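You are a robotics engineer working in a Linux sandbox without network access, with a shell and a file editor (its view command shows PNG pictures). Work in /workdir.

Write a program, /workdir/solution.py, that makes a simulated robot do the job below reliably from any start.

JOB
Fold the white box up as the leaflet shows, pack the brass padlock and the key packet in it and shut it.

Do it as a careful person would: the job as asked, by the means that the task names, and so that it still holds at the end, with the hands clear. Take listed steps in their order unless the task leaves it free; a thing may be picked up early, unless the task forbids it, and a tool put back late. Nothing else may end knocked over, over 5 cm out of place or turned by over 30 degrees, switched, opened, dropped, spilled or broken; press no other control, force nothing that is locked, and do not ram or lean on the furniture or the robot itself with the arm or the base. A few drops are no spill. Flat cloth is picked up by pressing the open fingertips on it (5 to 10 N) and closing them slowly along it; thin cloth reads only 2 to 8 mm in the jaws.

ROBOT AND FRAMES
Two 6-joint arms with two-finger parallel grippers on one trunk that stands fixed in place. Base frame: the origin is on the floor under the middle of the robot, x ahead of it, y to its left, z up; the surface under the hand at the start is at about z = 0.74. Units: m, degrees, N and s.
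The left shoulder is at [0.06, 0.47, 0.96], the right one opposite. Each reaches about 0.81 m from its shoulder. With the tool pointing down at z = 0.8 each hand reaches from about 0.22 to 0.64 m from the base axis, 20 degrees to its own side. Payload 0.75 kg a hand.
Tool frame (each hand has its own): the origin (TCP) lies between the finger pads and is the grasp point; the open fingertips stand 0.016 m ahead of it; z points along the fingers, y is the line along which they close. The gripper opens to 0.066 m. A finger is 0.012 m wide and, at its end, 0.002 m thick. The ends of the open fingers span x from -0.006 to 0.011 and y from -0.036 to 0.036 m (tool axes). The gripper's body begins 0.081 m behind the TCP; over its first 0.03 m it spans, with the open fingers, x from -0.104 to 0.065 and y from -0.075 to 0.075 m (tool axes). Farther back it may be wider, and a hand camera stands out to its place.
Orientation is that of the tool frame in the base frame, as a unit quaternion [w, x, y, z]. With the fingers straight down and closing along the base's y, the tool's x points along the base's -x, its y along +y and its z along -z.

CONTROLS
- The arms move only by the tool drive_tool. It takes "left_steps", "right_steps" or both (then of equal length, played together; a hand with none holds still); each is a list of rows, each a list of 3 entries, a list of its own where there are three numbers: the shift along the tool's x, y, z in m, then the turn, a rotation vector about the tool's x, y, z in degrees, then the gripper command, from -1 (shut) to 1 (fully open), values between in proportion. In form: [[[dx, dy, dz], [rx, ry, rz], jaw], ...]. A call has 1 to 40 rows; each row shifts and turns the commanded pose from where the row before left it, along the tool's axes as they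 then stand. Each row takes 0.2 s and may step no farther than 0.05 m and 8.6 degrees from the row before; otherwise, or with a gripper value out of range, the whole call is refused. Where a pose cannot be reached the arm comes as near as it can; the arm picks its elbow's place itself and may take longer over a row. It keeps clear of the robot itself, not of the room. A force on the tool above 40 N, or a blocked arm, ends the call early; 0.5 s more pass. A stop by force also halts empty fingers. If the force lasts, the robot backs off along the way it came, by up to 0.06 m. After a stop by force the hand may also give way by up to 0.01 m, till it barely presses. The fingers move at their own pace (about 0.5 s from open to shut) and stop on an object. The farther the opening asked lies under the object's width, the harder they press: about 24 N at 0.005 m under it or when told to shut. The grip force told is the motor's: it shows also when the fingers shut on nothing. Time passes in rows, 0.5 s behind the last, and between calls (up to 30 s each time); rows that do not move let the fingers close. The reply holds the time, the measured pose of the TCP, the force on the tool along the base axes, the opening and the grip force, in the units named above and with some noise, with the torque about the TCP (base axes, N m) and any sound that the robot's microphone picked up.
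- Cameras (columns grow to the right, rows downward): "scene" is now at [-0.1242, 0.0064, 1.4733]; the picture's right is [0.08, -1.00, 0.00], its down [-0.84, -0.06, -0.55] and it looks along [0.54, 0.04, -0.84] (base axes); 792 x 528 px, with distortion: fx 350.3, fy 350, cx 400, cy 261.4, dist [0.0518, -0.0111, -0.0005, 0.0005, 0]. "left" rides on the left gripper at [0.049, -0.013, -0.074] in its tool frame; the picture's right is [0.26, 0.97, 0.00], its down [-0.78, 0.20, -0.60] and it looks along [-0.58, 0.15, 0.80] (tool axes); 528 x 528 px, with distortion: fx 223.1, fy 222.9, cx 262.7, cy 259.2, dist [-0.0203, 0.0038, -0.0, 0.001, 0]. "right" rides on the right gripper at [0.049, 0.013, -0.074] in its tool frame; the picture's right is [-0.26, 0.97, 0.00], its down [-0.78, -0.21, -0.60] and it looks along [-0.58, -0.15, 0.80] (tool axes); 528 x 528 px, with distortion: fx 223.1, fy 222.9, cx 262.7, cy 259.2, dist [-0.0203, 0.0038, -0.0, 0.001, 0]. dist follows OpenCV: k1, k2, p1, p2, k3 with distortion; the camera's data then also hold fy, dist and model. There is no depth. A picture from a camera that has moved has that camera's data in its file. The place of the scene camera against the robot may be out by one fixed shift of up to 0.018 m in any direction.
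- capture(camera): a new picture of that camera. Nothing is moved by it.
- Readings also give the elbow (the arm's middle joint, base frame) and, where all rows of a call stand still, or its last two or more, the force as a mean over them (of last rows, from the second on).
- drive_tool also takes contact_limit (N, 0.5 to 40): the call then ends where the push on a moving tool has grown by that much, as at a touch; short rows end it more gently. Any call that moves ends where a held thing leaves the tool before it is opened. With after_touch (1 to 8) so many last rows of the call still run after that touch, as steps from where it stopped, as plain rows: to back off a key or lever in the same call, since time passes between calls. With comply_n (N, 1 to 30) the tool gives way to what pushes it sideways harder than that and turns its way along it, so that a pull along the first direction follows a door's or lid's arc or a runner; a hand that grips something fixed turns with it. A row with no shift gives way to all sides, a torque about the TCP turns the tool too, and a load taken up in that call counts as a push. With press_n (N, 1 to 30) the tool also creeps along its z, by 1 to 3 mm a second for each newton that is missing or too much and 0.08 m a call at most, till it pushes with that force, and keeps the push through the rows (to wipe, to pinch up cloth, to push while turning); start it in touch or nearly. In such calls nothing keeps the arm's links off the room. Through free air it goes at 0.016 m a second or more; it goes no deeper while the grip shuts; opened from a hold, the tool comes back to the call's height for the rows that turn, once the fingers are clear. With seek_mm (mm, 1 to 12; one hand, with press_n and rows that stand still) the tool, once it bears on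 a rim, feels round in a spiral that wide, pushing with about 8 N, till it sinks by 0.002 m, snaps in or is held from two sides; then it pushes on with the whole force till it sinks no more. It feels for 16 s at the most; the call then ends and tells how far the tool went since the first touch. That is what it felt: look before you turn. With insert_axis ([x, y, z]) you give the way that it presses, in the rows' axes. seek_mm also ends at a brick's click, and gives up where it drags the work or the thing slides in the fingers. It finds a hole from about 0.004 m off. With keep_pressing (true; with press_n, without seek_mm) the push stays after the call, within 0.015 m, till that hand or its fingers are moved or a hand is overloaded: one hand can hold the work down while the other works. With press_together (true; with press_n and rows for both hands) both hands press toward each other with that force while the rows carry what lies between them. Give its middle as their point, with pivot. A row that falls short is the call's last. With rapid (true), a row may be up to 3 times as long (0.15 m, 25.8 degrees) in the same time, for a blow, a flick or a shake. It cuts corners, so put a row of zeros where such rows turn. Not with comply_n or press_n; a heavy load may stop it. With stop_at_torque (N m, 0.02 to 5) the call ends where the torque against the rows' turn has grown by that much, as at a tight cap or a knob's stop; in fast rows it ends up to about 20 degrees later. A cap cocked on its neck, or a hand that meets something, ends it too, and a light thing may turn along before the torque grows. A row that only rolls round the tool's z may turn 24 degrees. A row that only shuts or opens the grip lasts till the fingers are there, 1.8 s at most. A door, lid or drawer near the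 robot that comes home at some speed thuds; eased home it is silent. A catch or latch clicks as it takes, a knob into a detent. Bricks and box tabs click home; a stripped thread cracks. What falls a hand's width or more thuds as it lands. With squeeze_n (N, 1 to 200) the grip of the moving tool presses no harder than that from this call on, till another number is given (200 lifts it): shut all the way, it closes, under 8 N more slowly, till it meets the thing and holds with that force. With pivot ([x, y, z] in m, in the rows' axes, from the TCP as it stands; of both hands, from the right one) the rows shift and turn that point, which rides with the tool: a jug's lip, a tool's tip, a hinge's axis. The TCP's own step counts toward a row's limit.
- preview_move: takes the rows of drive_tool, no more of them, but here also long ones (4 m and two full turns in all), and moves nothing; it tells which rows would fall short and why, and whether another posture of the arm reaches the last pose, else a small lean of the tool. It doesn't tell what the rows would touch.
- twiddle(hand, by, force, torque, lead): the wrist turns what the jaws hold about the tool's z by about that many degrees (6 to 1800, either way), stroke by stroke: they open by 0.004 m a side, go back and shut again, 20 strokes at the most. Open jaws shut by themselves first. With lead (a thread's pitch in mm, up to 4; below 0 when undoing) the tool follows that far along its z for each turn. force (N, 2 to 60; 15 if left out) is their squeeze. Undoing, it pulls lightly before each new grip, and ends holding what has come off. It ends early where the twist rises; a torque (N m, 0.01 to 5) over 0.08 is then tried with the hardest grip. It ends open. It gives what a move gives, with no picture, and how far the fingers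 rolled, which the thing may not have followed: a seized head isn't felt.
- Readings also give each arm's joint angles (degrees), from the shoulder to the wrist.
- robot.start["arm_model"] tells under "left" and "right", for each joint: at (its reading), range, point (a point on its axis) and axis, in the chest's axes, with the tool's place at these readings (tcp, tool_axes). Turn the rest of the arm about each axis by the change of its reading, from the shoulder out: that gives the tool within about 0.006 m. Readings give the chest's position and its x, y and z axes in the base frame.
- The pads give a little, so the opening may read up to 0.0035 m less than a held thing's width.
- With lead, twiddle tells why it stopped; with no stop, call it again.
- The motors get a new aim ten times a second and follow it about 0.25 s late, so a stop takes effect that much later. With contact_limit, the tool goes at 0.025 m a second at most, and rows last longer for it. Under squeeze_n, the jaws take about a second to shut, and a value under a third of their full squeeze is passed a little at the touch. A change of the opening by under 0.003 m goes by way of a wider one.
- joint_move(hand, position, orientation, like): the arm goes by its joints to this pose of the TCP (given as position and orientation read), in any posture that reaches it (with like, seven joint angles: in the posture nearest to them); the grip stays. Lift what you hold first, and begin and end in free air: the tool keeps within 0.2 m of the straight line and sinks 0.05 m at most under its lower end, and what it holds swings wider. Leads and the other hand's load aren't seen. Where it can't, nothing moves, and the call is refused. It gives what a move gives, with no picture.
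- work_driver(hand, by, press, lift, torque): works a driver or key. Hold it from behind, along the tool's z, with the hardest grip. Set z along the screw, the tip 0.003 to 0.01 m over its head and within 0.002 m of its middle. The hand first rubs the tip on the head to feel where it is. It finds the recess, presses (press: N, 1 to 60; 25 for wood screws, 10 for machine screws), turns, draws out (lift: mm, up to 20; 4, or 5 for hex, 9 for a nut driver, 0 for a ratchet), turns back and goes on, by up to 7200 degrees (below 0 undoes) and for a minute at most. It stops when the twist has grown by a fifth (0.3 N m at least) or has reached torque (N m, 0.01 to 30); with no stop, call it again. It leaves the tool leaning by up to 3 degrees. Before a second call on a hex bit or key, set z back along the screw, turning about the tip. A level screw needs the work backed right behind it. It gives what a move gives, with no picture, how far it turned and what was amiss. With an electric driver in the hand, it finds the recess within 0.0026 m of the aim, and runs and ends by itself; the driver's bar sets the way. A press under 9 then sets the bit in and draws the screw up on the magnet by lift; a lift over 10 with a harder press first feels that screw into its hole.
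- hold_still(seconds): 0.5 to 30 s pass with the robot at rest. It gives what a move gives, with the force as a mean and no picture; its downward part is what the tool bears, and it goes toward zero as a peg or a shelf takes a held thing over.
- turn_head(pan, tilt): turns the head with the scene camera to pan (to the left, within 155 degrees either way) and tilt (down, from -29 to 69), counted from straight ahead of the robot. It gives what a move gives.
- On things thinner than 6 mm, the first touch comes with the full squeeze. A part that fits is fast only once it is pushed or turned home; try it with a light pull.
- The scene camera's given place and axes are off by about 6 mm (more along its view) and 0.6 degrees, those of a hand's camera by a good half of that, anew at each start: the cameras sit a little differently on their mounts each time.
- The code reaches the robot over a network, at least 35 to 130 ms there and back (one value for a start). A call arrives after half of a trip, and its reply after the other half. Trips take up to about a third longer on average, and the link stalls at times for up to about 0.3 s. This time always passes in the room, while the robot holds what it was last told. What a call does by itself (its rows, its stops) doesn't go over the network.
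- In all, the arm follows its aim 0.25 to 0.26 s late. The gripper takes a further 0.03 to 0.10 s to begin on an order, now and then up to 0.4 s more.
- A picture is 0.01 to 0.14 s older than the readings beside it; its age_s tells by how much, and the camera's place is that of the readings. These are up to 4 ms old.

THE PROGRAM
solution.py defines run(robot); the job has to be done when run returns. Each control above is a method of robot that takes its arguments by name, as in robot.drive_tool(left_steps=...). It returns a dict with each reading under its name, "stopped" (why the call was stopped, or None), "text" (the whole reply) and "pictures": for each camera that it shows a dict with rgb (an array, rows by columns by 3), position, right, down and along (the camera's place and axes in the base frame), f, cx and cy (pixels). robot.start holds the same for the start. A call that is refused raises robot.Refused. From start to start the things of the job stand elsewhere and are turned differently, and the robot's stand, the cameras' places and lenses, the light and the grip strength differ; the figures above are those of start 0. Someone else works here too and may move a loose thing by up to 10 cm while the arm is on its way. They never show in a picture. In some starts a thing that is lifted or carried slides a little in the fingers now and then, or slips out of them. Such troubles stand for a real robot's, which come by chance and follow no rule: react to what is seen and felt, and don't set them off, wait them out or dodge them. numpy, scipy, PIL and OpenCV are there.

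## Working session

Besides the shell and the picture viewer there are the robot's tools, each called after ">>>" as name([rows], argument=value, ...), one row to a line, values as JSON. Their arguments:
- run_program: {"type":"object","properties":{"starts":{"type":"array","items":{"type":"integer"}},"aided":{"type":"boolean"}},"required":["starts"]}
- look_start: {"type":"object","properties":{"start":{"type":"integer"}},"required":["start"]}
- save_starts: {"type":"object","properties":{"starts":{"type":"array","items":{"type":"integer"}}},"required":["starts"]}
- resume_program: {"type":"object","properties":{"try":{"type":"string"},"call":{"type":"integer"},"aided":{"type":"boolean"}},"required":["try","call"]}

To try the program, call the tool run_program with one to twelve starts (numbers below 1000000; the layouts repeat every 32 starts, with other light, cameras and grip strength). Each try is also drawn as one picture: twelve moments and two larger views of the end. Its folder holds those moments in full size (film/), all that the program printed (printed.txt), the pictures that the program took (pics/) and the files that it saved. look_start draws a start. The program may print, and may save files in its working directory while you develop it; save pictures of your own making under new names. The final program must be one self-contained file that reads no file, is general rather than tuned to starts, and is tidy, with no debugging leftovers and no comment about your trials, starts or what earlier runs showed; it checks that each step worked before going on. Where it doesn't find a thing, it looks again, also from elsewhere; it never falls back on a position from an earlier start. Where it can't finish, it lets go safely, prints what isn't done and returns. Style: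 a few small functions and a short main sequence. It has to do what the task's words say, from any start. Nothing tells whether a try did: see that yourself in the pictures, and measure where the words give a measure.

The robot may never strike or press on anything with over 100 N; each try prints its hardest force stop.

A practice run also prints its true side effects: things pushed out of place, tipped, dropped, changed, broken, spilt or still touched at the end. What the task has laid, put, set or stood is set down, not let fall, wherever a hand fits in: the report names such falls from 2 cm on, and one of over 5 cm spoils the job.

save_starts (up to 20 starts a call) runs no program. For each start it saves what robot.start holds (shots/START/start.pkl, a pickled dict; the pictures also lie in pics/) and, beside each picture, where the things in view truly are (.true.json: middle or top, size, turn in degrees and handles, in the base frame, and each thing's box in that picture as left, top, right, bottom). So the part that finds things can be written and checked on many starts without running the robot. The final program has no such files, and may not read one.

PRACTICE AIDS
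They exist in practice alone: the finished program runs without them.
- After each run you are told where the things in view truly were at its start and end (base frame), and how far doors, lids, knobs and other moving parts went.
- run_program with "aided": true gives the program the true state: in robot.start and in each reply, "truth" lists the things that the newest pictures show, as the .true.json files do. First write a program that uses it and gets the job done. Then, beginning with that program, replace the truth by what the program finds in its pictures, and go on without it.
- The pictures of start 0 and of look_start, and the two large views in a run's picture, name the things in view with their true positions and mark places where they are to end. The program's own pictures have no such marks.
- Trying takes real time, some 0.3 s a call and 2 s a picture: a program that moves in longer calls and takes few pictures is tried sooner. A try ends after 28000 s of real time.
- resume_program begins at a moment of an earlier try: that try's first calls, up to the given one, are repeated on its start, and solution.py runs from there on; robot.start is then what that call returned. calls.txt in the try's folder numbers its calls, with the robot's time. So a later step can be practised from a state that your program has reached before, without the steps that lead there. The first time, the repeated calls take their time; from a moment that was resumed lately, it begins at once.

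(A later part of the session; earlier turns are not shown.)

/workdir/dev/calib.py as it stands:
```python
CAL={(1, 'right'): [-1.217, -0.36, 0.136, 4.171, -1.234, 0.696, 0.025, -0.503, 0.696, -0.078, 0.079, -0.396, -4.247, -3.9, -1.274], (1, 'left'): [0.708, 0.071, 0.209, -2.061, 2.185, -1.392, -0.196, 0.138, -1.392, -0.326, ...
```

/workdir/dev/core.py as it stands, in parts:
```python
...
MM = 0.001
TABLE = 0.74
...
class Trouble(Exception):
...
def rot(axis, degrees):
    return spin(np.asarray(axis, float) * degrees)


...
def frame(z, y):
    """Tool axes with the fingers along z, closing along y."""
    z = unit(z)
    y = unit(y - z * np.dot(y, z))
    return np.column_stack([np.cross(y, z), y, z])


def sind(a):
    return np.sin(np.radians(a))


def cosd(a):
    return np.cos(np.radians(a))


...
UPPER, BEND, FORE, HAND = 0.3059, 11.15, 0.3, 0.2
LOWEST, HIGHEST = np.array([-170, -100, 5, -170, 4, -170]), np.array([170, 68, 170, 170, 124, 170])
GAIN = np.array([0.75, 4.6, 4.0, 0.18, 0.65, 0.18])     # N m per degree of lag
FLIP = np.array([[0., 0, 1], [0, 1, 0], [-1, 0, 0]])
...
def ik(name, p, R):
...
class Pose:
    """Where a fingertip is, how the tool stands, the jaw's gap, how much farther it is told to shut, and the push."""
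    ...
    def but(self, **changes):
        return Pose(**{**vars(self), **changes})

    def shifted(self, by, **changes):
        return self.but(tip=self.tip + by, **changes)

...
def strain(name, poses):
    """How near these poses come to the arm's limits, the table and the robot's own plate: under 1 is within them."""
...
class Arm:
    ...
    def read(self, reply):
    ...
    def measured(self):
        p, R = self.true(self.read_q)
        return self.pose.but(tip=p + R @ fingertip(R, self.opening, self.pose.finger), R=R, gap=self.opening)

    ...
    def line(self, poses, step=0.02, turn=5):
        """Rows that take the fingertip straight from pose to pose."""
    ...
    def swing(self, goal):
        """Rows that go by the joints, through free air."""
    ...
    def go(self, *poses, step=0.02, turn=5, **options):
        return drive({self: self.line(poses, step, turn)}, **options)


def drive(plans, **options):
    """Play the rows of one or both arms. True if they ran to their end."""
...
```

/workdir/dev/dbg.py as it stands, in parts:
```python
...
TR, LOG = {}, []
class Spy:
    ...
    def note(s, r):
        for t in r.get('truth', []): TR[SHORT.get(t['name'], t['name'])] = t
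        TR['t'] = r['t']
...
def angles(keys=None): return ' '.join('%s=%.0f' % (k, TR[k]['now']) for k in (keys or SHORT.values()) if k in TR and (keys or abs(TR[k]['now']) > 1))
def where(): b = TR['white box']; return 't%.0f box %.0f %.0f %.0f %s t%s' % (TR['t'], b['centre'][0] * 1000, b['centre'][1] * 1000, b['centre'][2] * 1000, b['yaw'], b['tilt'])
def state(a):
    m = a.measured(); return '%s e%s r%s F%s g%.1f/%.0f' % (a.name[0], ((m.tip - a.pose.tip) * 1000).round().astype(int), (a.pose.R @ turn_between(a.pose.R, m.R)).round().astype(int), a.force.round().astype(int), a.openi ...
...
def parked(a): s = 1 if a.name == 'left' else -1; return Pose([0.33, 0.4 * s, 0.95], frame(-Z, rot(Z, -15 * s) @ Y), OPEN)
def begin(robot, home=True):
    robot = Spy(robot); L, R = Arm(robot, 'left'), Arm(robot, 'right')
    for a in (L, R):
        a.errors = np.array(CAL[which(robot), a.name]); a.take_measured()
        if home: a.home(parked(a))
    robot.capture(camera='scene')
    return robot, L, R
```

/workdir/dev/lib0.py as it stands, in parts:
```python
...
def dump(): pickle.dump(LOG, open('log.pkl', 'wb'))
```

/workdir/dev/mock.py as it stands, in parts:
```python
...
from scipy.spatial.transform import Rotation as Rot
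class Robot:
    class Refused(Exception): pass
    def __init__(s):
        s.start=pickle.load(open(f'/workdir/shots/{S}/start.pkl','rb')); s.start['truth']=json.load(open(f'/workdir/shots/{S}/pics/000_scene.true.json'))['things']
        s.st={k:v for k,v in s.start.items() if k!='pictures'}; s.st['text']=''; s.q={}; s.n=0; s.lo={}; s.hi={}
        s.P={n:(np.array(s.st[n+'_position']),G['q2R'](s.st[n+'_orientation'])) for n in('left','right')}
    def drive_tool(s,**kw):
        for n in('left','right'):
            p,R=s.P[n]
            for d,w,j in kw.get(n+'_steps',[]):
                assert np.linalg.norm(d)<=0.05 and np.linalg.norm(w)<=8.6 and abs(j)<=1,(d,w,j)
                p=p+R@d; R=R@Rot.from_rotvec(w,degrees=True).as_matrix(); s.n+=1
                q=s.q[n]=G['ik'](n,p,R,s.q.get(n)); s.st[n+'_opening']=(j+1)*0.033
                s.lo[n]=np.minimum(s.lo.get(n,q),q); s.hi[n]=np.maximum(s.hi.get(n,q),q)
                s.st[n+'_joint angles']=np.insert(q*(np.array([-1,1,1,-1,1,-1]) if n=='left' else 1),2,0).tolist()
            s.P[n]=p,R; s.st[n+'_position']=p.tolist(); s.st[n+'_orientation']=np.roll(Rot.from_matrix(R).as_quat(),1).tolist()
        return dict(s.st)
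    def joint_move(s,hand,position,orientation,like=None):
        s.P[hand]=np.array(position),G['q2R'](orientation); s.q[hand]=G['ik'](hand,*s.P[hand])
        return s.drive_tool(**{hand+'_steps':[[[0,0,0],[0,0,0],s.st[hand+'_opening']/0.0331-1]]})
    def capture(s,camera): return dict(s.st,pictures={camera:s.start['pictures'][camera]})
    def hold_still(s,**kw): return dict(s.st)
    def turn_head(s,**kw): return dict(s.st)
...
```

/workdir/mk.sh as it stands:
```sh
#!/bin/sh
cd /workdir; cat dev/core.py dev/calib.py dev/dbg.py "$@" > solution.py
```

```bash
cd /workdir; cat > dev/ops.py <<'EOF'
CARD = 3 * MM


class Box:
    """Where the blank lies: x across it, y toward the lid, in mm from the middle of its floor."""

    def __init__(self, centre, yaw):
        self.centre, self.yaw = np.array([centre[0], centre[1], TABLE]), yaw
        self.R = rot(Z, yaw)
        self.x, self.y = self.R[:, 0], self.R[:, 1]

    def __call__(self, x, y, z=0):
        return self.centre + self.R @ [x, y, z] * MM


def easiest(options):
    """Of (arm, poses, anything) choices, the one that strains its arm least."""
    return min(options, key=lambda option: strain(option[0].name, option[1]))


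def travel(*moves):
    """Take each (arm, pose) there through free air."""
    plans = {}
    for arm, goal in moves:
        rows = []
        if arm.pose.tip[2] < TABLE + 0.085:
            rows = arm.line([arm.pose.shifted(Z * (TABLE + 0.1 - arm.pose.tip[2]), push=(0, 0, 0))], step=0.03)
        over = goal.shifted(Z * max(0, TABLE + 0.1 - goal.tip[2]))
        plans[arm] = rows + arm.swing(over) + arm.line([goal], step=0.025)
    if not drive(plans):
        raise Trouble('a hand met something on its way')


def across(hinge, out, flip, lean, ease):
    """Poses that straddle a crease: one fingertip rests inside it while the hand rolls the other one up."""
    def pose(inside, roll, gap, lift=0, push=0, bite=0):
        R = rot(np.cross(out, Z), roll) @ rot(out, lean * (1 - ease * max(roll, 0) / 42)) @ frame(-Z, -out * flip)
        return Pose(hinge - out * inside * MM + Z * lift * MM, R, gap * MM, flip, bite * MM, -Z * push)
    return pose


def crease_options(arms, hinges, out):
    for arm, hinge, flip, lean, ease in itertools.product(arms, hinges, (1, -1), range(-40, 41, 10), (0, 0.5)):
        pose = across(hinge, out, flip, lean, ease)
        yield arm, [pose(10, 0, 66), pose(15, 21, 60), pose(30, 42, 30)], pose


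def crease(arm, pose, out, length, key):
    def show(t): print(' ', t, where(), angles(key), state(arm))
    inside = (66 - length) / 2
    roll = -1.9
    travel((arm, pose(inside, roll, 66, lift=12)))
    arm.go(pose(inside, roll, 66, push=12), step=0.005)
    for _ in range(2):
        off = np.degrees(np.arcsin(-arm.measured().R[2, 1] * arm.pose.finger)) + 1.9
        if abs(off) < 0.3:
            break
        roll -= off
        arm.go(pose(inside, roll, 66, push=12))
    show('down %.1f' % off)
    arm.go(*[pose(inside, roll, length + inside, push=14, bite=7)] * 5, squeeze_n=8)
    show('pinch')
    arm.go(pose(inside, 21, length + inside - 1.5, push=14, bite=7), pose(inside, 42, length + inside - 4, push=14, bite=7), turn=3)
    show('roll')
    reach = length * cosd(25)
    inside = 62 - reach
    arm.go(pose(inside - 6, 42, 66, push=5), pose(inside - 6, 0, 66, lift=1), pose(inside, 0, 66, lift=3), pose(inside, 0, 66, push=12), turn=7)
    show('back')
    arm.go(*[pose(inside, 0, 61, push=14, bite=8)] * 4, pose(inside, 20, 56, push=14, bite=8), pose(inside, 36, 46, push=14, bite=8), turn=3)
    show('roll2')
    arm.go(pose(inside, 42, 30, push=14, bite=2), *[pose(inside, 42, 12, push=14, bite=2)] * 2)
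    show('shut2')
    arm.go(pose(inside, 30, 45, push=5), pose(inside, 0, 66, lift=2), pose(36, 0, 66, lift=3), pose(36, 0, 66, push=12), turn=7)
    show('back')
    arm.go(*[pose(36, r, g, push=14, bite=2) for r, g in ((17, 60), (33, 51), (42, 34), (42, 12), (42, 9), (42, 9))], turn=4, squeeze_n=15)
    show('shut3')
    arm.go(pose(36, 42, 34, push=8), pose(36, 30, 55, push=5), pose(36, 10, 66, lift=2), pose(28, 10, 66, lift=20), pose(28, 10, 66, lift=70), turn=7, squeeze_n=200)
    show('done')


def wall_grip(box, side, along, flip, lean, angle=90, depth=22):
    """A pose with the jaws round a standing side."""
    out = box.x * side
    up = out * cosd(angle) + Z * sind(angle)
    R = rot(np.cross(out, Z), angle - 90) @ rot(out, lean) @ frame(-Z, out * flip)
    return Pose(box(86.5 * side, along, 1.5) + up * depth * MM, R, 0.04)


def slide(arms, box, side, goal, angle):
    """Take a standing side and slide the blank to the goal."""
    arm, (here, there), _ = easiest((arm, [wall_grip(b, side, along, flip, lean, angle) for b in (box, goal)], None)
                                    for arm in arms for along in (-30, 0, 30) for flip in (1, -1) for lean in range(-40, 41, 10))
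    travel((arm, here))
    arm.go(here.but(gap=CARD, bite=0.01), *[here.but(gap=CARD, bite=0.01)] * 2)
    print('  grip', where(), angles(), state(arm))
    arm.go(there.but(gap=CARD, bite=0.01), step=0.012, turn=3)
    print('  slid', where(), angles(), state(arm))
    arm.go(there, there, there.shifted(Z * 0.06))
    return arm
EOF
cat > dev/f1.py <<'EOF'
def see(robot):
    return Box(TR['white box']['centre'], TR['white box']['yaw'])
def side_up(robot, arms, side):
    box = see(robot)
    arm, poses, pose = easiest(crease_options(arms, [box(86.5 * side, y, 3) for y in (-45, 0, 45)], box.x * side))
    print('side', side, arm.name, 'strain %.2f' % strain(arm.name, poses), poses[0].R[:, 2].round(2), poses[0].finger)
    crease(arm, pose, box.x * side, 53, ['R' if side > 0 else 'L'])
    return arm
def run(robot):
    robot, L, R = begin(robot)
    side_up(robot, [R], 1)
    slide([R], see(robot), 1, Box([0.395, -0.03], 180), TR['R']['now'])
    side_up(robot, [R], -1)
    travel((R, parked(R)))
    print(where(), angles())
EOF
./mk.sh dev/ops.py dev/f1.py
python3 - <<'EOF'
s=open('/workdir/dev/mock.py').read()
s=s.replace("G['q2R']","q2R").replace("class Robot:","q2R=lambda q:Rot.from_quat(np.roll(q,-1)).as_matrix()\nclass Robot:").replace("G['ik'](n,p,R,s.q.get(n))","G['ik'](n,p,R)").replace("assert np.linalg.norm(d)<=0.05 and np.linalg.norm(w)<=8.6","assert np.linalg.norm(d)<=0.05*(3 if kw.get('rapid') else 1) and np.linalg.norm(w)<=8.6*(3 if kw.get('rapid') else 1)").replace("s.st['text']=''","s.st['text']=''; s.st['stopped']=None")
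open('/workdir/dev/mock.py','w').write(s)
EOF
for s in 1 23 27; do python3 dev/mock.py $s; done; python3 dev/mock.py 27 v | head -30
```

```text
ok rows 265
left [-16. -13. 122.   2.  68.   3.] [-16. -13. 122.   2.  68.   3.]
right [  16.  -11.   56. -144.   22.  -65.] [ 81.  64. 119.  39.  84.  83.]
ok rows 271
left [-14. -10. 119.  -1.  73.   3.] [-14. -10. 119.  -1.  73.   3.]
right [  16.  -10.   34. -161.   12. -109.] [ 80.  72. 125. 154.  91. 104.]
ok rows 273
left [-16. -13. 122.   2.  68.  -2.] [-16. -13. 122.   2.  68.  -2.]
right [  13.  -12.   35. -160.   12. -111.] [ 79.  71. 129. 152.  92. 104.]
side 1 right strain 0.62 [-0.1   0.49 -0.87] -1
  down 0.2 t0 box 407 -38 741 -168.0 t0 R=-0 r e[-5 -9 -9] r[-2  0  1] F[ 0 -1  0] g66.0/0
  pinch t0 box 407 -38 741 -168.0 t0 R=-0 r e[ -8 -10 -12] r[-2  1  1] F[ 0 -1  0] g52.5/0
  roll t0 box 407 -38 741 -168.0 t0 R=-0 r e[  6 -27 -22] r[-6 -4  4] F[ 0 -1  0] g48.5/0
  back t0 box 407 -38 741 -168.0 t0 R=-0 r e[-1 -7 -9] r[-2  0  1] F[ 0 -1  0] g66.0/0
  roll2 t0 box 407 -38 741 -168.0 t0 R=-0 r e[  5 -27 -20] r[-6 -4  4] F[ 0 -1  0] g38.0/0
  shut2 t0 box 407 -38 741 -168.0 t0 R=-0 r e[  9 -29 -27] r[-6 -5  4] F[ 0 -1  0] g10.0/0
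  back t0 box 407 -38 741 -168.0 t0 R=-0 r e[ -1  -8 -10] r[-2  0  1] F[ 0 -1  0] g66.0/0
  shut3 t0 box 407 -38 741 -168.0 t0 R=-0 r e[ 10 -31 -28] r[-7 -6  4] F[ 0 -1  0] g7.0/0
  done t0 box 407 -38 741 -168.0 t0 R=-0 r e[ 5  5 19] r[ 1 -2  0] F[ 0 -1  0] g66.0/0
  grip t0 box 407 -38 741 -168.0 t0  r e[1 5 6] r[1 0 0] F[ 0 -1  0] g0.0/0
  slid t0 box 407 -38 741 -168.0 t0  r e[1 4 4] r[1 0 0] F[ 0 -1  0] g0.0/0
side -1 right strain 0.95 [-0.1   0.49 -0.87] -1
  down -0.6 t0 box 407 -38 741 -168.0 t0 L=-0 r e[ 14 -24  -9] r[-6 -5  3] F[ 0 -1  0] g66.0/0
  pinch t0 box 407 -38 741 -168.0 t0 L=-0 r e[ 16 -26 -13] r[-7 -6  4] F[ 0 -1  0] g52.5/0
  roll t0 box 407 -38 741 -168.0 t0 L=-0 r e[ -2 -11  -6] r[-4 -1  2] F[ 0 -1  0] g48.5/0
  back t0 box 407 -38 741 -168.0 t0 L=-0 r e[  4 -24 -24] r[-6 -4  4] F[ 0 -1  0] g66.0/0
  roll2 t0 box 407 -38 741 -168.0 t0 L=-0 r e[ 1 -9 -4] r[-4 -2  2] F[ 0 -1  0] g38.0/0
  shut2 t0 box 407 -38 741 -168.0 t0 L=-0 r e[-12 -16 -27] r[-5  2  1] F[ 0 -1  0] g10.0/0
  back t0 box 407 -38 741 -168.0 t0 L=-0 r e[  3 -23 -23] r[-6 -3  4] F[ 0 -1  0] g66.0/0
  shut3 t0 box 407 -38 741 -168.0 t0 L=-0 r e[-13 -16 -26] r[-5  2  1] F[ 0 -1  0] g7.0/0
  done t0 box 407 -38 741 -168.0 t0 L=-0 r e[ 7  3 27] r[ 1 -2  0] F[ 0 -1  0] g66.0/0
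t0 box 407 -38 741 -168.0 t0 
ok rows 273
left [-16. -13. 122.   2.  68.  -2.] [-16. -13. 122.   2.  68.  -2.]
right [  13.  -12.   35. -160.   12. -111.] [ 79.  71. 129. 152.  92. 104.]
```

```bash
cd /workdir; sed -i 's/np.array(\[-170, -100, 5, -170, 4, -170\]), np.array(\[170, 68, 170, 170, 124, 170\])/np.array([-170, -100, 5, -140, 4, -170]), np.array([170, 70, 170, 140, 124, 170])/' dev/core.py; ./mk.sh dev/ops.py dev/f1.py; for s in 1 23 27; do python3 dev/mock.py $s|tail -1; done
```

```text
right [  16.  -11.   56. -144.   22.  -65.] [ 81.  64. 119.  39.  84.  83.]
right [  16.  -10.   31. -161.   12. -109.] [ 80.  73. 125.  54.  91.  86.]
Traceback (most recent call last):
  File "/workdir/dev/mock.py", line 32, in <module>
    with contextlib.redirect_stdout(io.StringIO()) if len(sys.argv)<3 else contextlib.nullcontext(): G['run'](r)
                                                                                                     ~~~~~~~~^^^
  File "<string>", line 401, in run
  File "<string>", line 395, in side_up
  File "<string>", line 341, in crease
  File "<string>", line 318, in travel
  File "<string>", line 216, in swing
  File "<string>", line 167, in joints
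Trouble: a pose is out of the right arm's reach
```

>>> run_program(starts=[1,27], aided=true)

```text
start 1: the program crashed; ended at 4 s after 3 calls; force stops 0; side effects: none; picture: runs/030_start1/film.png
truly, at the start (base frame, m): white box middle [0.422, -0.065, 0.741], turned 173.0 degrees; brass padlock middle [0.492, 0.198, 0.748], turned 16.0 degrees; white box inside top [0.422, -0.066, 0.743], turned 173.0 degrees; key packet middle [0.41, 0.216, 0.748], turned 3.0 degrees; white box right side middle [0.31, -0.051, 0.741], turned to -0.0 degrees (shut 90.0, open 0.0); white box inner wall middle [0.441, 0.092, 0.741], turned to -0.0 degrees (shut 90.0, open 0.0); white box right back ear middle [0.298, -0.148, 0.741], turned to 0.0 degrees (shut 90.0, open 0.0); white box right front ear middle [0.322, 0.046, 0.741], turned to -0.0 degrees (shut 90.0, open 0.0); white box back wall middle [0.41, -0.162, 0.741], turned to -0.0 degrees (shut 90.0, open 0.0); white box wall top middle [0.438, 0.063, 0.741], turned to -0.0 degrees (shut 90.0, open 0.0); white box front wall middle [0.434, 0.033, 0.741], turned to -0.0 degrees (shut 90.0, open 0.0); white box right lid wing middle [0.298, -0.245, 0.741], turned to 0.0 degrees (shut 90.0, open 0.0); white box left side middle [0.535, -0.078, 0.741], turned to -0.0 degrees (shut 90.0, open 0.0); white box lid middle [0.399, -0.254, 0.741], turned to 0.0 degrees (shut 90.0, open 0.0); white box left back ear middle [0.523, -0.175, 0.741], turned to 0.0 degrees (shut 90.0, open 0.0); white box left front ear middle [0.546, 0.019, 0.741], turned to -0.0 degrees (shut 90.0, open 0.0)
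truly, at the end (base frame, m): white box middle [0.422, -0.065, 0.741], turned 173.0 degrees; brass padlock middle [0.492, 0.198, 0.748], turned 16.0 degrees; white box inside top [0.422, -0.066, 0.743], turned 173.0 degrees; key packet middle [0.41, 0.216, 0.748], turned 3.0 degrees; white box lid flap middle [0.388, -0.342, 0.741], turned to 0.0 degrees (shut 90.0, open 0.0); lever key middle [0.366, 0.577, 0.781], turned -90.0 degrees; white box right lid wing middle [0.298, -0.245, 0.741], turned to 0.0 degrees (shut 90.0, open 0.0); white box lid middle [0.399, -0.254, 0.741], turned to 0.0 degrees (shut 90.0, open 0.0); cover screw middle [0.363, 0.607, 0.765], turned 90.0 degrees; white box left lid wing middle [0.5, -0.27, 0.741], turned to 0.0 degrees (shut 90.0, open 0.0); white box back wall middle [0.41, -0.162, 0.741], turned to -0.0 degrees (shut 90.0, open 0.0); white box right back ear middle [0.298, -0.148, 0.741], turned to 0.0 degrees (shut 90.0, open 0.0); white box left back ear middle [0.523, -0.175, 0.741], turned to 0.0 degrees (shut 90.0, open 0.0); white box inner wall middle [0.441, 0.092, 0.741], turned to -0.0 degrees (shut 90.0, open 0.0); lock cover middle [0.463, 0.713, 0.747], turned -93.0 degrees; leaflet middle [0.681, -0.22, 0.873], turned -101.0 degrees
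truly, parts that move: white box right side turns from 90 (shut) to 0 (open) degrees: -0 at the start, -0 to -0 on the way, -0 at the end; white box inner wall turns from 90 (shut) to 0 (open) degrees: -0 at the start, -0 to -0 on the way, -0 at the end; white box right back ear turns from 90 (shut) to 0 (open) degrees: 0 at the start, 0 to 0 on the way, 0 at the end; white box right front ear turns from 90 (shut) to 0 (open) degrees: -0 at the start, -0 to -0 on the way, -0 at the end; white box back wall turns from 90 (shut) to 0 (open) degrees: -0 at the start, -0 to -0 on the way, -0 at the end; white box wall top turns from 90 (shut) to 0 (open) degrees: -0 at the start, -0 to -0 on the way, -0 at the end; white box front wall turns from 90 (shut) to 0 (open) degrees: -0 at the start, -0 to -0 on the way, -0 at the end; white box right lid wing turns from 90 (shut) to 0 (open) degrees: 0 at the start, 0 to 0 on the way, 0 at the end
Traceback (most recent call last):
  File "solution.py", line 398, in run
    robot, L, R = begin(robot)
                  ~~~~~^^^^^^^
  File "solution.py", line 288, in begin
    robot.capture(camera='scene')
    ~~~~~~~~~~~~~^^^^^^^^^^^^^^^^
  File "solution.py", line 268, in call
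    r = getattr(s.robot, k)(**kw); s.note(r)
                                   ~~~~~~^^^
  File "solution.py", line 265, in note
    TR['t'] = r['t']
              ~^^^^^
KeyError: 't'

start 27: the program crashed; ended at 3 s after 3 calls; force stops 0; side effects: none; picture: runs/030_start27/film.png
truly, at the start (base frame, m): white box middle [0.407, -0.038, 0.741], turned -168.0 degrees; brass padlock middle [0.44, 0.208, 0.748], turned -31.0 degrees; white box inside top [0.407, -0.039, 0.743], turned -168.0 degrees; key packet middle [0.602, 0.157, 0.748], turned -13.0 degrees; white box inner wall middle [0.374, 0.117, 0.741], turned to -0.0 degrees (shut 90.0, open 0.0); white box wall top middle [0.38, 0.088, 0.741], turned to -0.0 degrees (shut 90.0, open 0.0); white box front wall middle [0.386, 0.059, 0.741], turned to -0.0 degrees (shut 90.0, open 0.0); white box left front ear middle [0.497, 0.081, 0.741], turned to -0.0 degrees (shut 90.0, open 0.0); white box right front ear middle [0.276, 0.034, 0.741], turned to -0.0 degrees (shut 90.0, open 0.0); white box right side middle [0.296, -0.061, 0.741], turned to -0.0 degrees (shut 90.0, open 0.0); white box right back ear middle [0.316, -0.157, 0.741], turned to 0.0 degrees (shut 90.0, open 0.0); white box back wall middle [0.427, -0.134, 0.741], turned to -0.0 degrees (shut 90.0, open 0.0); white box left side middle [0.517, -0.014, 0.741], turned to -0.0 degrees (shut 90.0, open 0.0); white box right lid wing middle [0.347, -0.249, 0.741], turned to 0.0 degrees (shut 90.0, open 0.0); lever key middle [0.366, 0.527, 0.781], turned -90.0 degrees; white box lid middle [0.447, -0.225, 0.741], turned to 0.0 degrees (shut 90.0, open 0.0)
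truly, at the end (base frame, m): white box middle [0.407, -0.038, 0.741], turned -168.0 degrees; brass padlock middle [0.44, 0.208, 0.748], turned -31.0 degrees; white box inside top [0.407, -0.039, 0.743], turned -168.0 degrees; key packet middle [0.602, 0.157, 0.748], turned -13.0 degrees; lever key middle [0.366, 0.527, 0.781], turned -90.0 degrees; cover screw middle [0.363, 0.557, 0.765], turned 90.0 degrees; white box right lid wing middle [0.347, -0.249, 0.741], turned to 0.0 degrees (shut 90.0, open 0.0); white box lid flap middle [0.465, -0.311, 0.741], turned to 0.0 degrees (shut 90.0, open 0.0); white box lid middle [0.447, -0.225, 0.741], turned to 0.0 degrees (shut 90.0, open 0.0); white box right back ear middle [0.316, -0.157, 0.741], turned to 0.0 degrees (shut 90.0, open 0.0); white box back wall middle [0.427, -0.134, 0.741], turned to -0.0 degrees (shut 90.0, open 0.0); white box inner wall middle [0.374, 0.117, 0.741], turned to -0.0 degrees (shut 90.0, open 0.0); white box left lid wing middle [0.547, -0.207, 0.741], turned to 0.0 degrees (shut 90.0, open 0.0); lock cover middle [0.463, 0.663, 0.747], turned -93.0 degrees; white box wall top middle [0.38, 0.088, 0.741], turned to -0.0 degrees (shut 90.0, open 0.0); deadbolt middle [0.364, 0.693, 0.749], turned -86.0 degrees
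truly, parts that move: white box inner wall turns from 90 (shut) to 0 (open) degrees: -0 at the start, -0 to -0 on the way, -0 at the end; white box wall top turns from 90 (shut) to 0 (open) degrees: -0 at the start, -0 to -0 on the way, -0 at the end; white box front wall turns from 90 (shut) to 0 (open) degrees: -0 at the start, -0 to -0 on the way, -0 at the end; white box left front ear turns from 90 (shut) to 0 (open) degrees: -0 at the start, -0 to -0 on the way, -0 at the end; white box right front ear turns from 90 (shut) to 0 (open) degrees: -0 at the start, -0 to -0 on the way, -0 at the end; white box right side turns from 90 (shut) to 0 (open) degrees: -0 at the start, -0 to -0 on the way, -0 at the end; white box right back ear turns from 90 (shut) to 0 (open) degrees: 0 at the start, 0 to 0 on the way, 0 at the end; white box back wall turns from 90 (shut) to 0 (open) degrees: -0 at the start, -0 to -0 on the way, -0 at the end
Traceback (most recent call last):
  File "solution.py", line 398, in run
    robot, L, R = begin(robot)
                  ~~~~~^^^^^^^
  File "solution.py", line 288, in begin
    robot.capture(camera='scene')
    ~~~~~~~~~~~~~^^^^^^^^^^^^^^^^
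  File "solution.py", line 268, in call
    r = getattr(s.robot, k)(**kw); s.note(r)
                                   ~~~~~~^^^
  File "solution.py", line 265, in note
    TR['t'] = r['t']
              ~^^^^^
KeyError: 't'
```

```bash
cd /workdir; sed -i "s/TR\['t'\] = r\['t'\]/TR['t'] = r.get('t', TR.get('t'))/" dev/dbg.py; sed -i "s/def capture(s,camera): return dict(s.st,pictures={camera:s.start\['pictures'\]\[camera\]})/def capture(s,camera): return dict(text='',truth=s.st['truth'],pictures={camera:s.start['pictures'][camera]})/" dev/mock.py; ./mk.sh dev/ops.py dev/f1.py; python3 dev/mock.py 1
```

```text
ok rows 265
left [-16. -13. 122.   2.  68.   3.] [-16. -13. 122.   2.  68.   3.]
right [  16.  -11.   56. -144.   22.  -65.] [ 81.  64. 119.  39.  84.  83.]
```

>>> run_program(starts=[1,27], aided=true)

```text
start 1: the program crashed; ended at 36 s after 15 calls; force stops 1, the hardest at 43 N; side effects: none; picture: runs/031_start1/film.png
truly, at the start (base frame, m): white box middle [0.422, -0.065, 0.741], turned 173.0 degrees; brass padlock middle [0.492, 0.198, 0.748], turned 16.0 degrees; white box inside top [0.422, -0.066, 0.743], turned 173.0 degrees; key packet middle [0.41, 0.216, 0.748], turned 3.0 degrees; white box right side middle [0.31, -0.051, 0.741], turned to -0.0 degrees (shut 90.0, open 0.0); white box inner wall middle [0.441, 0.092, 0.741], turned to -0.0 degrees (shut 90.0, open 0.0); white box right back ear middle [0.298, -0.148, 0.741], turned to 0.0 degrees (shut 90.0, open 0.0); white box right front ear middle [0.322, 0.046, 0.741], turned to -0.0 degrees (shut 90.0, open 0.0); white box back wall middle [0.41, -0.162, 0.741], turned to -0.0 degrees (shut 90.0, open 0.0); white box wall top middle [0.438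, 0.063, 0.741], turned to -0.0 degrees (shut 90.0, open 0.0); white box front wall middle [0.434, 0.033, 0.741], turned to -0.0 degrees (shut 90.0, open 0.0); white box right lid wing middle [0.298, -0.245, 0.741], turned to 0.0 degrees (shut 90.0, open 0.0); white box left side middle [0.535, -0.078, 0.741], turned to -0.0 degrees (shut 90.0, open 0.0); white box lid middle [0.399, -0.254, 0.741], turned to 0.0 degrees (shut 90.0, open 0.0); white box left back ear middle [0.523, -0.175, 0.741], turned to 0.0 degrees (shut 90.0, open 0.0); white box left front ear middle [0.546, 0.019, 0.741], turned to -0.0 degrees (shut 90.0, open 0.0)
truly, at the end (base frame, m): white box middle [0.454, -0.06, 0.741], turned 172.0 degrees; brass padlock middle [0.492, 0.198, 0.748], turned 16.0 degrees; white box inside top [0.454, -0.061, 0.743], turned 172.0 degrees; key packet middle [0.41, 0.216, 0.748], turned 3.0 degrees; white box right side middle [0.342, -0.044, 0.742], turned to 0.7 degrees (shut 90.0, open 0.0); white box right back ear middle [0.329, -0.141, 0.742], turned to 0.4 degrees (shut 90.0, open 0.0); white box right front ear middle [0.355, 0.052, 0.742], turned to 0.4 degrees (shut 90.0, open 0.0); white box back wall middle [0.441, -0.157, 0.741], turned to -0.0 degrees (shut 90.0, open 0.0); white box front wall middle [0.468, 0.038, 0.742], turned to 0.3 degrees (shut 90.0, open 0.0); white box wall top middle [0.472, 0.067, 0.742], turned to -0.1 degrees (shut 90.0, open 0.0); white box inner wall middle [0.476, 0.097, 0.742], turned to -0.1 degrees (shut 90.0, open 0.0); white box right lid wing middle [0.327, -0.238, 0.742], turned to 0.0 degrees (shut 90.0, open 0.0); white box left side middle [0.566, -0.075, 0.742], turned to 0.5 degrees (shut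 90.0, open 0.0); white box lid middle [0.428, -0.249, 0.742], turned to 0.0 degrees (shut 90.0, open 0.0); white box left back ear middle [0.553, -0.172, 0.742], turned to 0.3 degrees (shut 90.0, open 0.0); white box left front ear middle [0.579, 0.022, 0.742], turned to 0.4 degrees (shut 90.0, open 0.0)
truly, parts that move: white box right side turns from 90 (shut) to 0 (open) degrees: -0 at the start, -0 to 1 on the way, 0.7 at the end; white box inner wall turns from 90 (shut) to 0 (open) degrees: -0 at the start, -0.1 to -0 on the way, -0.1 at the end; white box right back ear turns from 90 (shut) to 0 (open) degrees: 0 at the start, 0 to 0.4 on the way, 0.4 at the end; white box right front ear turns from 90 (shut) to 0 (open) degrees: -0 at the start, -0 to 0.4 on the way, 0.4 at the end; white box back wall turns from 90 (shut) to 0 (open) degrees: -0 at the start, -0 to 0.2 on the way, -0 at the end; white box wall top turns from 90 (shut) to 0 (open) degrees: -0 at the start, -0.1 to -0 on the way, -0.1 at the end; white box front wall turns from 90 (shut) to 0 (open) degrees: -0 at the start, -0 to 0.3 on the way, 0.3 at the end; white box right lid wing turns from 90 (shut) to 0 (open) degrees: 0 at the start, 0 to 0 on the way, 0 at the end
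side 1 right strain 0.38 [ 0.04  0.34 -0.94] -1
  down 0.2 t8 box 422 -65 741 173.0 t0 R=0 r e[-5 -5 -1] r[-1  1  0] F[ 1  1 15] g65.3/0
  pinch t10 box 422 -64 741 173.0 t0 R=0 r e[-6 -5 -1] r[-1  1  0] F[-7 -9 21] g54.0/3
  roll t15 box 422 -64 741 173.0 t0 R=1 r e[-6 -5  1] r[-3 -3  4] F[-4  0 28] g46.2/0
  back t17 box 429 -63 741 172.0 t0 R=1 r e[-1 -1 -1] r[0 0 0] F[-1 -4 17] g65.6/0
  roll2 t22 box 427 -63 741 173.0 t0 R=0 r e[-4 -2  1] r[-2 -3  4] F[-6  1 24] g37.7/0
  shut2 t24 box 426 -64 741 173.0 t0 R=0 r e[-4 -3  1] r[-3 -4  4] F[-8  2 33] g7.7/0
  ! 25.2 stopped in row 2 (right hand): the force on the tool passed its limit at 43 N (the readings are from after the stop); the commanded pose is now the measured one
  back t25 box 425 -65 741 173.0 t0 R=1 r e[0 0 0] r[0 0 0] F[-10  -8   4] g11.0/0
  shut3 t29 box 438 -62 741 172.0 t0 R=1 r e[-6 -4  1] r[-4 -3  4] F[-18  -9  29] g1.3/0
  done t32 box 454 -60 741 172.0 t0 R=1 r e[3 2 8] r[ 1 -1  0] F[ 1  1 -6] g66.0/0
  ! 35.6 right hand out of reach, approached as far as the arm can: row 13 (row 13: the arm would meet the robot's body; short by 0.049 m and 13.0 degrees)
Traceback (most recent call last):
  File "solution.py", line 400, in run
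    slide([R], see(robot), 1, Box([0.395, -0.03], 180), TR['R']['now'])
    ~~~~~^^^^^^^^^^^^^^^^^^^^^^^^^^^^^^^^^^^^^^^^^^^^^^^^^^^^^^^^^^^^^^
  File "solution.py", line 382, in slide
    travel((arm, here))
    ~~~~~~^^^^^^^^^^^^^
  File "solution.py", line 320, in travel
    raise Trouble('a hand met something on its way')
<run_path>.Trouble: a hand met something on its way

start 27: the program crashed; ended at 35 s after 15 calls; force stops 2, the hardest at 40 N; side effects: none; picture: runs/031_start27/film.png
truly, at the start (base frame, m): white box middle [0.407, -0.038, 0.741], turned -168.0 degrees; brass padlock middle [0.44, 0.208, 0.748], turned -31.0 degrees; white box inside top [0.407, -0.039, 0.743], turned -168.0 degrees; key packet middle [0.602, 0.157, 0.748], turned -13.0 degrees; white box inner wall middle [0.374, 0.117, 0.741], turned to -0.0 degrees (shut 90.0, open 0.0); white box wall top middle [0.38, 0.088, 0.741], turned to -0.0 degrees (shut 90.0, open 0.0); white box front wall middle [0.386, 0.059, 0.741], turned to -0.0 degrees (shut 90.0, open 0.0); white box left front ear middle [0.497, 0.081, 0.741], turned to -0.0 degrees (shut 90.0, open 0.0); white box right front ear middle [0.276, 0.034, 0.741], turned to -0.0 degrees (shut 90.0, open 0.0); white box right side middle [0.296, -0.061, 0.741], turned to -0.0 degrees (shut 90.0, open 0.0); white box right back ear middle [0.316, -0.157, 0.741], turned to 0.0 degrees (shut 90.0, open 0.0); white box back wall middle [0.427, -0.134, 0.741], turned to -0.0 degrees (shut 90.0, open 0.0); white box left side middle [0.517, -0.014, 0.741], turned to -0.0 degrees (shut 90.0, open 0.0); white box right lid wing middle [0.347, -0.249, 0.741], turned to 0.0 degrees (shut 90.0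, open 0.0); lever key middle [0.366, 0.527, 0.781], turned -90.0 degrees; white box lid middle [0.447, -0.225, 0.741], turned to 0.0 degrees (shut 90.0, open 0.0)
truly, at the end (base frame, m): white box middle [0.453, -0.029, 0.741], turned -170.0 degrees; brass padlock middle [0.44, 0.208, 0.748], turned -31.0 degrees; white box inside top [0.454, -0.031, 0.743], turned -170.0 degrees; key packet middle [0.602, 0.157, 0.748], turned -13.0 degrees; white box right side middle [0.344, -0.048, 0.752], turned to 22.1 degrees (shut 90.0, open 0.0); white box right front ear middle [0.327, 0.048, 0.751], turned to -0.1 degrees (shut 90.0, open 0.0); white box right back ear middle [0.36, -0.144, 0.752], turned to 0.1 degrees (shut 90.0, open 0.0); white box front wall middle [0.437, 0.067, 0.742], turned to 0.3 degrees (shut 90.0, open 0.0); white box wall top middle [0.432, 0.097, 0.742], turned to -0.1 degrees (shut 90.0, open 0.0); white box inner wall middle [0.427, 0.126, 0.742], turned to -0.1 degrees (shut 90.0, open 0.0); white box back wall middle [0.47, -0.126, 0.741], turned to 0.0 degrees (shut 90.0, open 0.0); lever key middle [0.366, 0.527, 0.781], turned -90.0 degrees; white box right lid wing middle [0.386, -0.238, 0.742], turned to 0.1 degrees (shut 90.0, open 0.0); white box left side middle [0.565, -0.01, 0.742], turned to 0.2 degrees (shut 90.0, open 0.0); cover screw middle [0.363, 0.557, 0.765], turned 90.0 degrees; white box left front ear middle [0.548, 0.086, 0.742], turned to 0.6 degrees (shut 90.0, open 0.0)
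truly, parts that move: white box inner wall turns from 90 (shut) to 0 (open) degrees: -0 at the start, -0.1 to -0 on the way, -0.1 at the end; white box wall top turns from 90 (shut) to 0 (open) degrees: -0 at the start, -0.1 to -0 on the way, -0.1 at the end; white box front wall turns from 90 (shut) to 0 (open) degrees: -0 at the start, -0 to 0.4 on the way, 0.3 at the end; white box left front ear turns from 90 (shut) to 0 (open) degrees: -0 at the start, -0 to 0.6 on the way, 0.6 at the end; white box right front ear turns from 90 (shut) to 0 (open) degrees: -0 at the start, -0.1 to -0 on the way, -0.1 at the end; white box right side turns from 90 (shut) to 0 (open) degrees: -0 at the start, -0 to 49.1 on the way, 22.1 at the end; white box right back ear turns from 90 (shut) to 0 (open) degrees: 0 at the start, 0 to 0.1 on the way, 0.1 at the end; white box back wall turns from 90 (shut) to 0 (open) degrees: -0 at the start, -0 to 0.3 on the way, 0 at the end
side 1 right strain 0.62 [-0.1   0.49 -0.87] -1
  down -0.1 t8 box 407 -38 741 -168.0 t0 R=0 r e[-3 -4 -1] r[-1 -1  2] F[-8 -8 18] g65.8/0
  pinch t10 box 406 -38 741 -168.0 t0 R=0 r e[-3 -4 -1] r[-1 -1  2] F[-2 -2 19] g56.1/8
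  roll t14 box 406 -38 741 -168.0 t0 R=43 r e[-2 -4  0] r[-2 -5  6] F[-14  -5  32] g53.7/6
  back t16 box 411 -36 741 -168.0 t0 R=16 r e[-1  0 -1] r[-1 -1  2] F[-4 -4 18] g65.5/0
  ! 20.6 stopped in row 17 (right hand): the force on the tool passed its limit at 40 N (the readings are from after the stop); the commanded pose is now the measured one
  roll2 t21 box 411 -36 741 -168.0 t0 R=49 r e[0 0 0] r[0 0 0] F[4 2 3] g57.8/0
  shut2 t22 box 416 -35 741 -168.0 t0 R=23 r e[ 1 -1  0] r[-3 -6  5] F[-13  -3  29] g12.5/0
  back t25 box 428 -35 741 -168.0 t0 R=21 r e[-1 -3  0] r[-1 -1  2] F[-6 -4 11] g65.6/0
  ! 28.6 stopped in row 14 (right hand): the force on the tool passed its limit at 40 N (the readings are from after the stop); the commanded pose is now the measured one
  shut3 t29 box 451 -28 741 -170.0 t0 R=23 r e[0 0 0] r[0 0 0] F[ 7  5 -1] g52.1/0
  done t32 box 453 -29 741 -170.0 t0 R=22 r e[-1  0  7] r[ 1 -1  0] F[-2  0 -7] g66.0/0
  ! 34.9 right hand out of reach, approached as far as the arm can: row 13 (row 13: the arm would meet the robot's body; short by 0.023 m and 0.0 degrees) | the right wrist leant 
Traceback (most recent call last):
  File "solution.py", line 400, in run
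    slide([R], see(robot), 1, Box([0.395, -0.03], 180), TR['R']['now'])
    ~~~~~^^^^^^^^^^^^^^^^^^^^^^^^^^^^^^^^^^^^^^^^^^^^^^^^^^^^^^^^^^^^^^
  File "solution.py", line 382, in slide
    travel((arm, here))
    ~~~~~~^^^^^^^^^^^^^
  File "solution.py", line 320, in travel
    raise Trouble('a hand met something on its way')
<run_path>.Trouble: a hand met something on its way
```

```bash
cd /workdir; for d in runs/031*; do echo $d; cat $d/printed.txt; done
```

```text
runs/031_start1
side 1 right strain 0.38 [ 0.04  0.34 -0.94] -1
  down 0.2 t8 box 422 -65 741 173.0 t0 R=0 r e[-5 -5 -1] r[-1  1  0] F[ 1  1 15] g65.3/0
  pinch t10 box 422 -64 741 173.0 t0 R=0 r e[-6 -5 -1] r[-1  1  0] F[-7 -9 21] g54.0/3
  roll t15 box 422 -64 741 173.0 t0 R=1 r e[-6 -5  1] r[-3 -3  4] F[-4  0 28] g46.2/0
  back t17 box 429 -63 741 172.0 t0 R=1 r e[-1 -1 -1] r[0 0 0] F[-1 -4 17] g65.6/0
  roll2 t22 box 427 -63 741 173.0 t0 R=0 r e[-4 -2  1] r[-2 -3  4] F[-6  1 24] g37.7/0
  shut2 t24 box 426 -64 741 173.0 t0 R=0 r e[-4 -3  1] r[-3 -4  4] F[-8  2 33] g7.7/0
  ! 25.2 stopped in row 2 (right hand): the force on the tool passed its limit at 43 N (the readings are from after the stop); the commanded pose is now the measured one
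  back t25 box 425 -65 741 173.0 t0 R=1 r e[0 0 0] r[0 0 0] F[-10  -8   4] g11.0/0
  shut3 t29 box 438 -62 741 172.0 t0 R=1 r e[-6 -4  1] r[-4 -3  4] F[-18  -9  29] g1.3/0
  done t32 box 454 -60 741 172.0 t0 R=1 r e[3 2 8] r[ 1 -1  0] F[ 1  1 -6] g66.0/0
  ! 35.6 right hand out of reach, approached as far as the arm can: row 13 (row 13: the arm would meet the robot's body; short by 0.049 m and 13.0 degrees)
Traceback (most recent call last):
  File "solution.py", line 400, in run
    slide([R], see(robot), 1, Box([0.395, -0.03], 180), TR['R']['now'])
    ~~~~~^^^^^^^^^^^^^^^^^^^^^^^^^^^^^^^^^^^^^^^^^^^^^^^^^^^^^^^^^^^^^^
  File "solution.py", line 382, in slide
    travel((arm, here))
    ~~~~~~^^^^^^^^^^^^^
  File "solution.py", line 320, in travel
    raise Trouble('a hand met something on its way')
<run_path>.Trouble: a hand met something on its way
runs/031_start27
side 1 right strain 0.62 [-0.1   0.49 -0.87] -1
  down -0.1 t8 box 407 -38 741 -168.0 t0 R=0 r e[-3 -4 -1] r[-1 -1  2] F[-8 -8 18] g65.8/0
  pinch t10 box 406 -38 741 -168.0 t0 R=0 r e[-3 -4 -1] r[-1 -1  2] F[-2 -2 19] g56.1/8
  roll t14 box 406 -38 741 -168.0 t0 R=43 r e[-2 -4  0] r[-2 -5  6] F[-14  -5  32] g53.7/6
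  back t16 box 411 -36 741 -168.0 t0 R=16 r e[-1  0 -1] r[-1 -1  2] F[-4 -4 18] g65.5/0
  ! 20.6 stopped in row 17 (right hand): the force on the tool passed its limit at 40 N (the readings are from after the stop); the commanded pose is now the measured one
  roll2 t21 box 411 -36 741 -168.0 t0 R=49 r e[0 0 0] r[0 0 0] F[4 2 3] g57.8/0
  shut2 t22 box 416 -35 741 -168.0 t0 R=23 r e[ 1 -1  0] r[-3 -6  5] F[-13  -3  29] g12.5/0
  back t25 box 428 -35 741 -168.0 t0 R=21 r e[-1 -3  0] r[-1 -1  2] F[-6 -4 11] g65.6/0
  ! 28.6 stopped in row 14 (right hand): the force on the tool passed its limit at 40 N (the readings are from after the stop); the commanded pose is now the measured one
  shut3 t29 box 451 -28 741 -170.0 t0 R=23 r e[0 0 0] r[0 0 0] F[ 7  5 -1] g52.1/0
  done t32 box 453 -29 741 -170.0 t0 R=22 r e[-1  0  7] r[ 1 -1  0] F[-2  0 -7] g66.0/0
  ! 34.9 right hand out of reach, approached as far as the arm can: row 13 (row 13: the arm would meet the robot's body; short by 0.023 m and 0.0 degrees) | the right wrist leant 
Traceback (most recent call last):
  File "solution.py", line 400, in run
    slide([R], see(robot), 1, Box([0.395, -0.03], 180), TR['R']['now'])
    ~~~~~^^^^^^^^^^^^^^^^^^^^^^^^^^^^^^^^^^^^^^^^^^^^^^^^^^^^^^^^^^^^^^
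  File "solution.py", line 382, in slide
    travel((arm, here))
    ~~~~~~^^^^^^^^^^^^^
  File "solution.py", line 320, in travel
    raise Trouble('a hand met something on its way')
<run_path>.Trouble: a hand met something on its way
```

```bash
cd /workdir; python3 - <<'EOF'
import re
s=open('dev/core.py').read()
s=s.replace("GAIN = np.array([0.75, 4.6, 4.0, 0.18, 0.65, 0.18])","GAIN = np.array([1.3, 5.2, 4.2, 1.0, 1.4, 0.6])")
open('dev/core.py','w').write(s)
s=open('dev/dbg.py').read()
s+='''
_drive = drive
def drive(plans, **kw):
    ok = _drive(plans, **kw)
    for a in plans:
        if ok: LOG.append(dict(name=a.name, aim=ik(a.name, *a.aim), q=a.q, sense=a.sense, qm=a.read_q, push=a.pose.push, F=a.force, M=np.array(a.robot.last[a.name + '_torque']), t=TR['t']))
    pickle.dump(LOG, open('log.pkl', 'wb'))
    return ok
'''
s=s.replace("r = getattr(s.robot, k)(**kw); s.note(r)","r = getattr(s.robot, k)(**kw); s.note(r); s.last = r")
open('dev/dbg.py','w').write(s)
s=open('dev/ops.py').read()
s=s.replace("""    arm.go(pose(inside, roll, 66, push=12), step=0.005)
""","""    show('hover')
    arm.go(pose(inside, roll, 66, lift=-1), pose(inside, roll, 66, push=12), step=0.005)
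""")
open('dev/ops.py','w').write(s)
s=open('dev/f1.py').read()
s=s.replace("    slide([R]","    if TR['R']['now'] < 50: return\n    slide([R]")
open('dev/f1.py','w').write(s)
EOF
./mk.sh dev/ops.py dev/f1.py; python3 dev/mock.py 1
```

```text
ok rows 111
left [-16. -13. 122.   2.  68.   3.] [-16. -13. 122.   2.  68.   3.]
right [ 16. -10.  70.  -4.  22. -65.] [ 55.  57. 119.  41.  79.  -1.]
```

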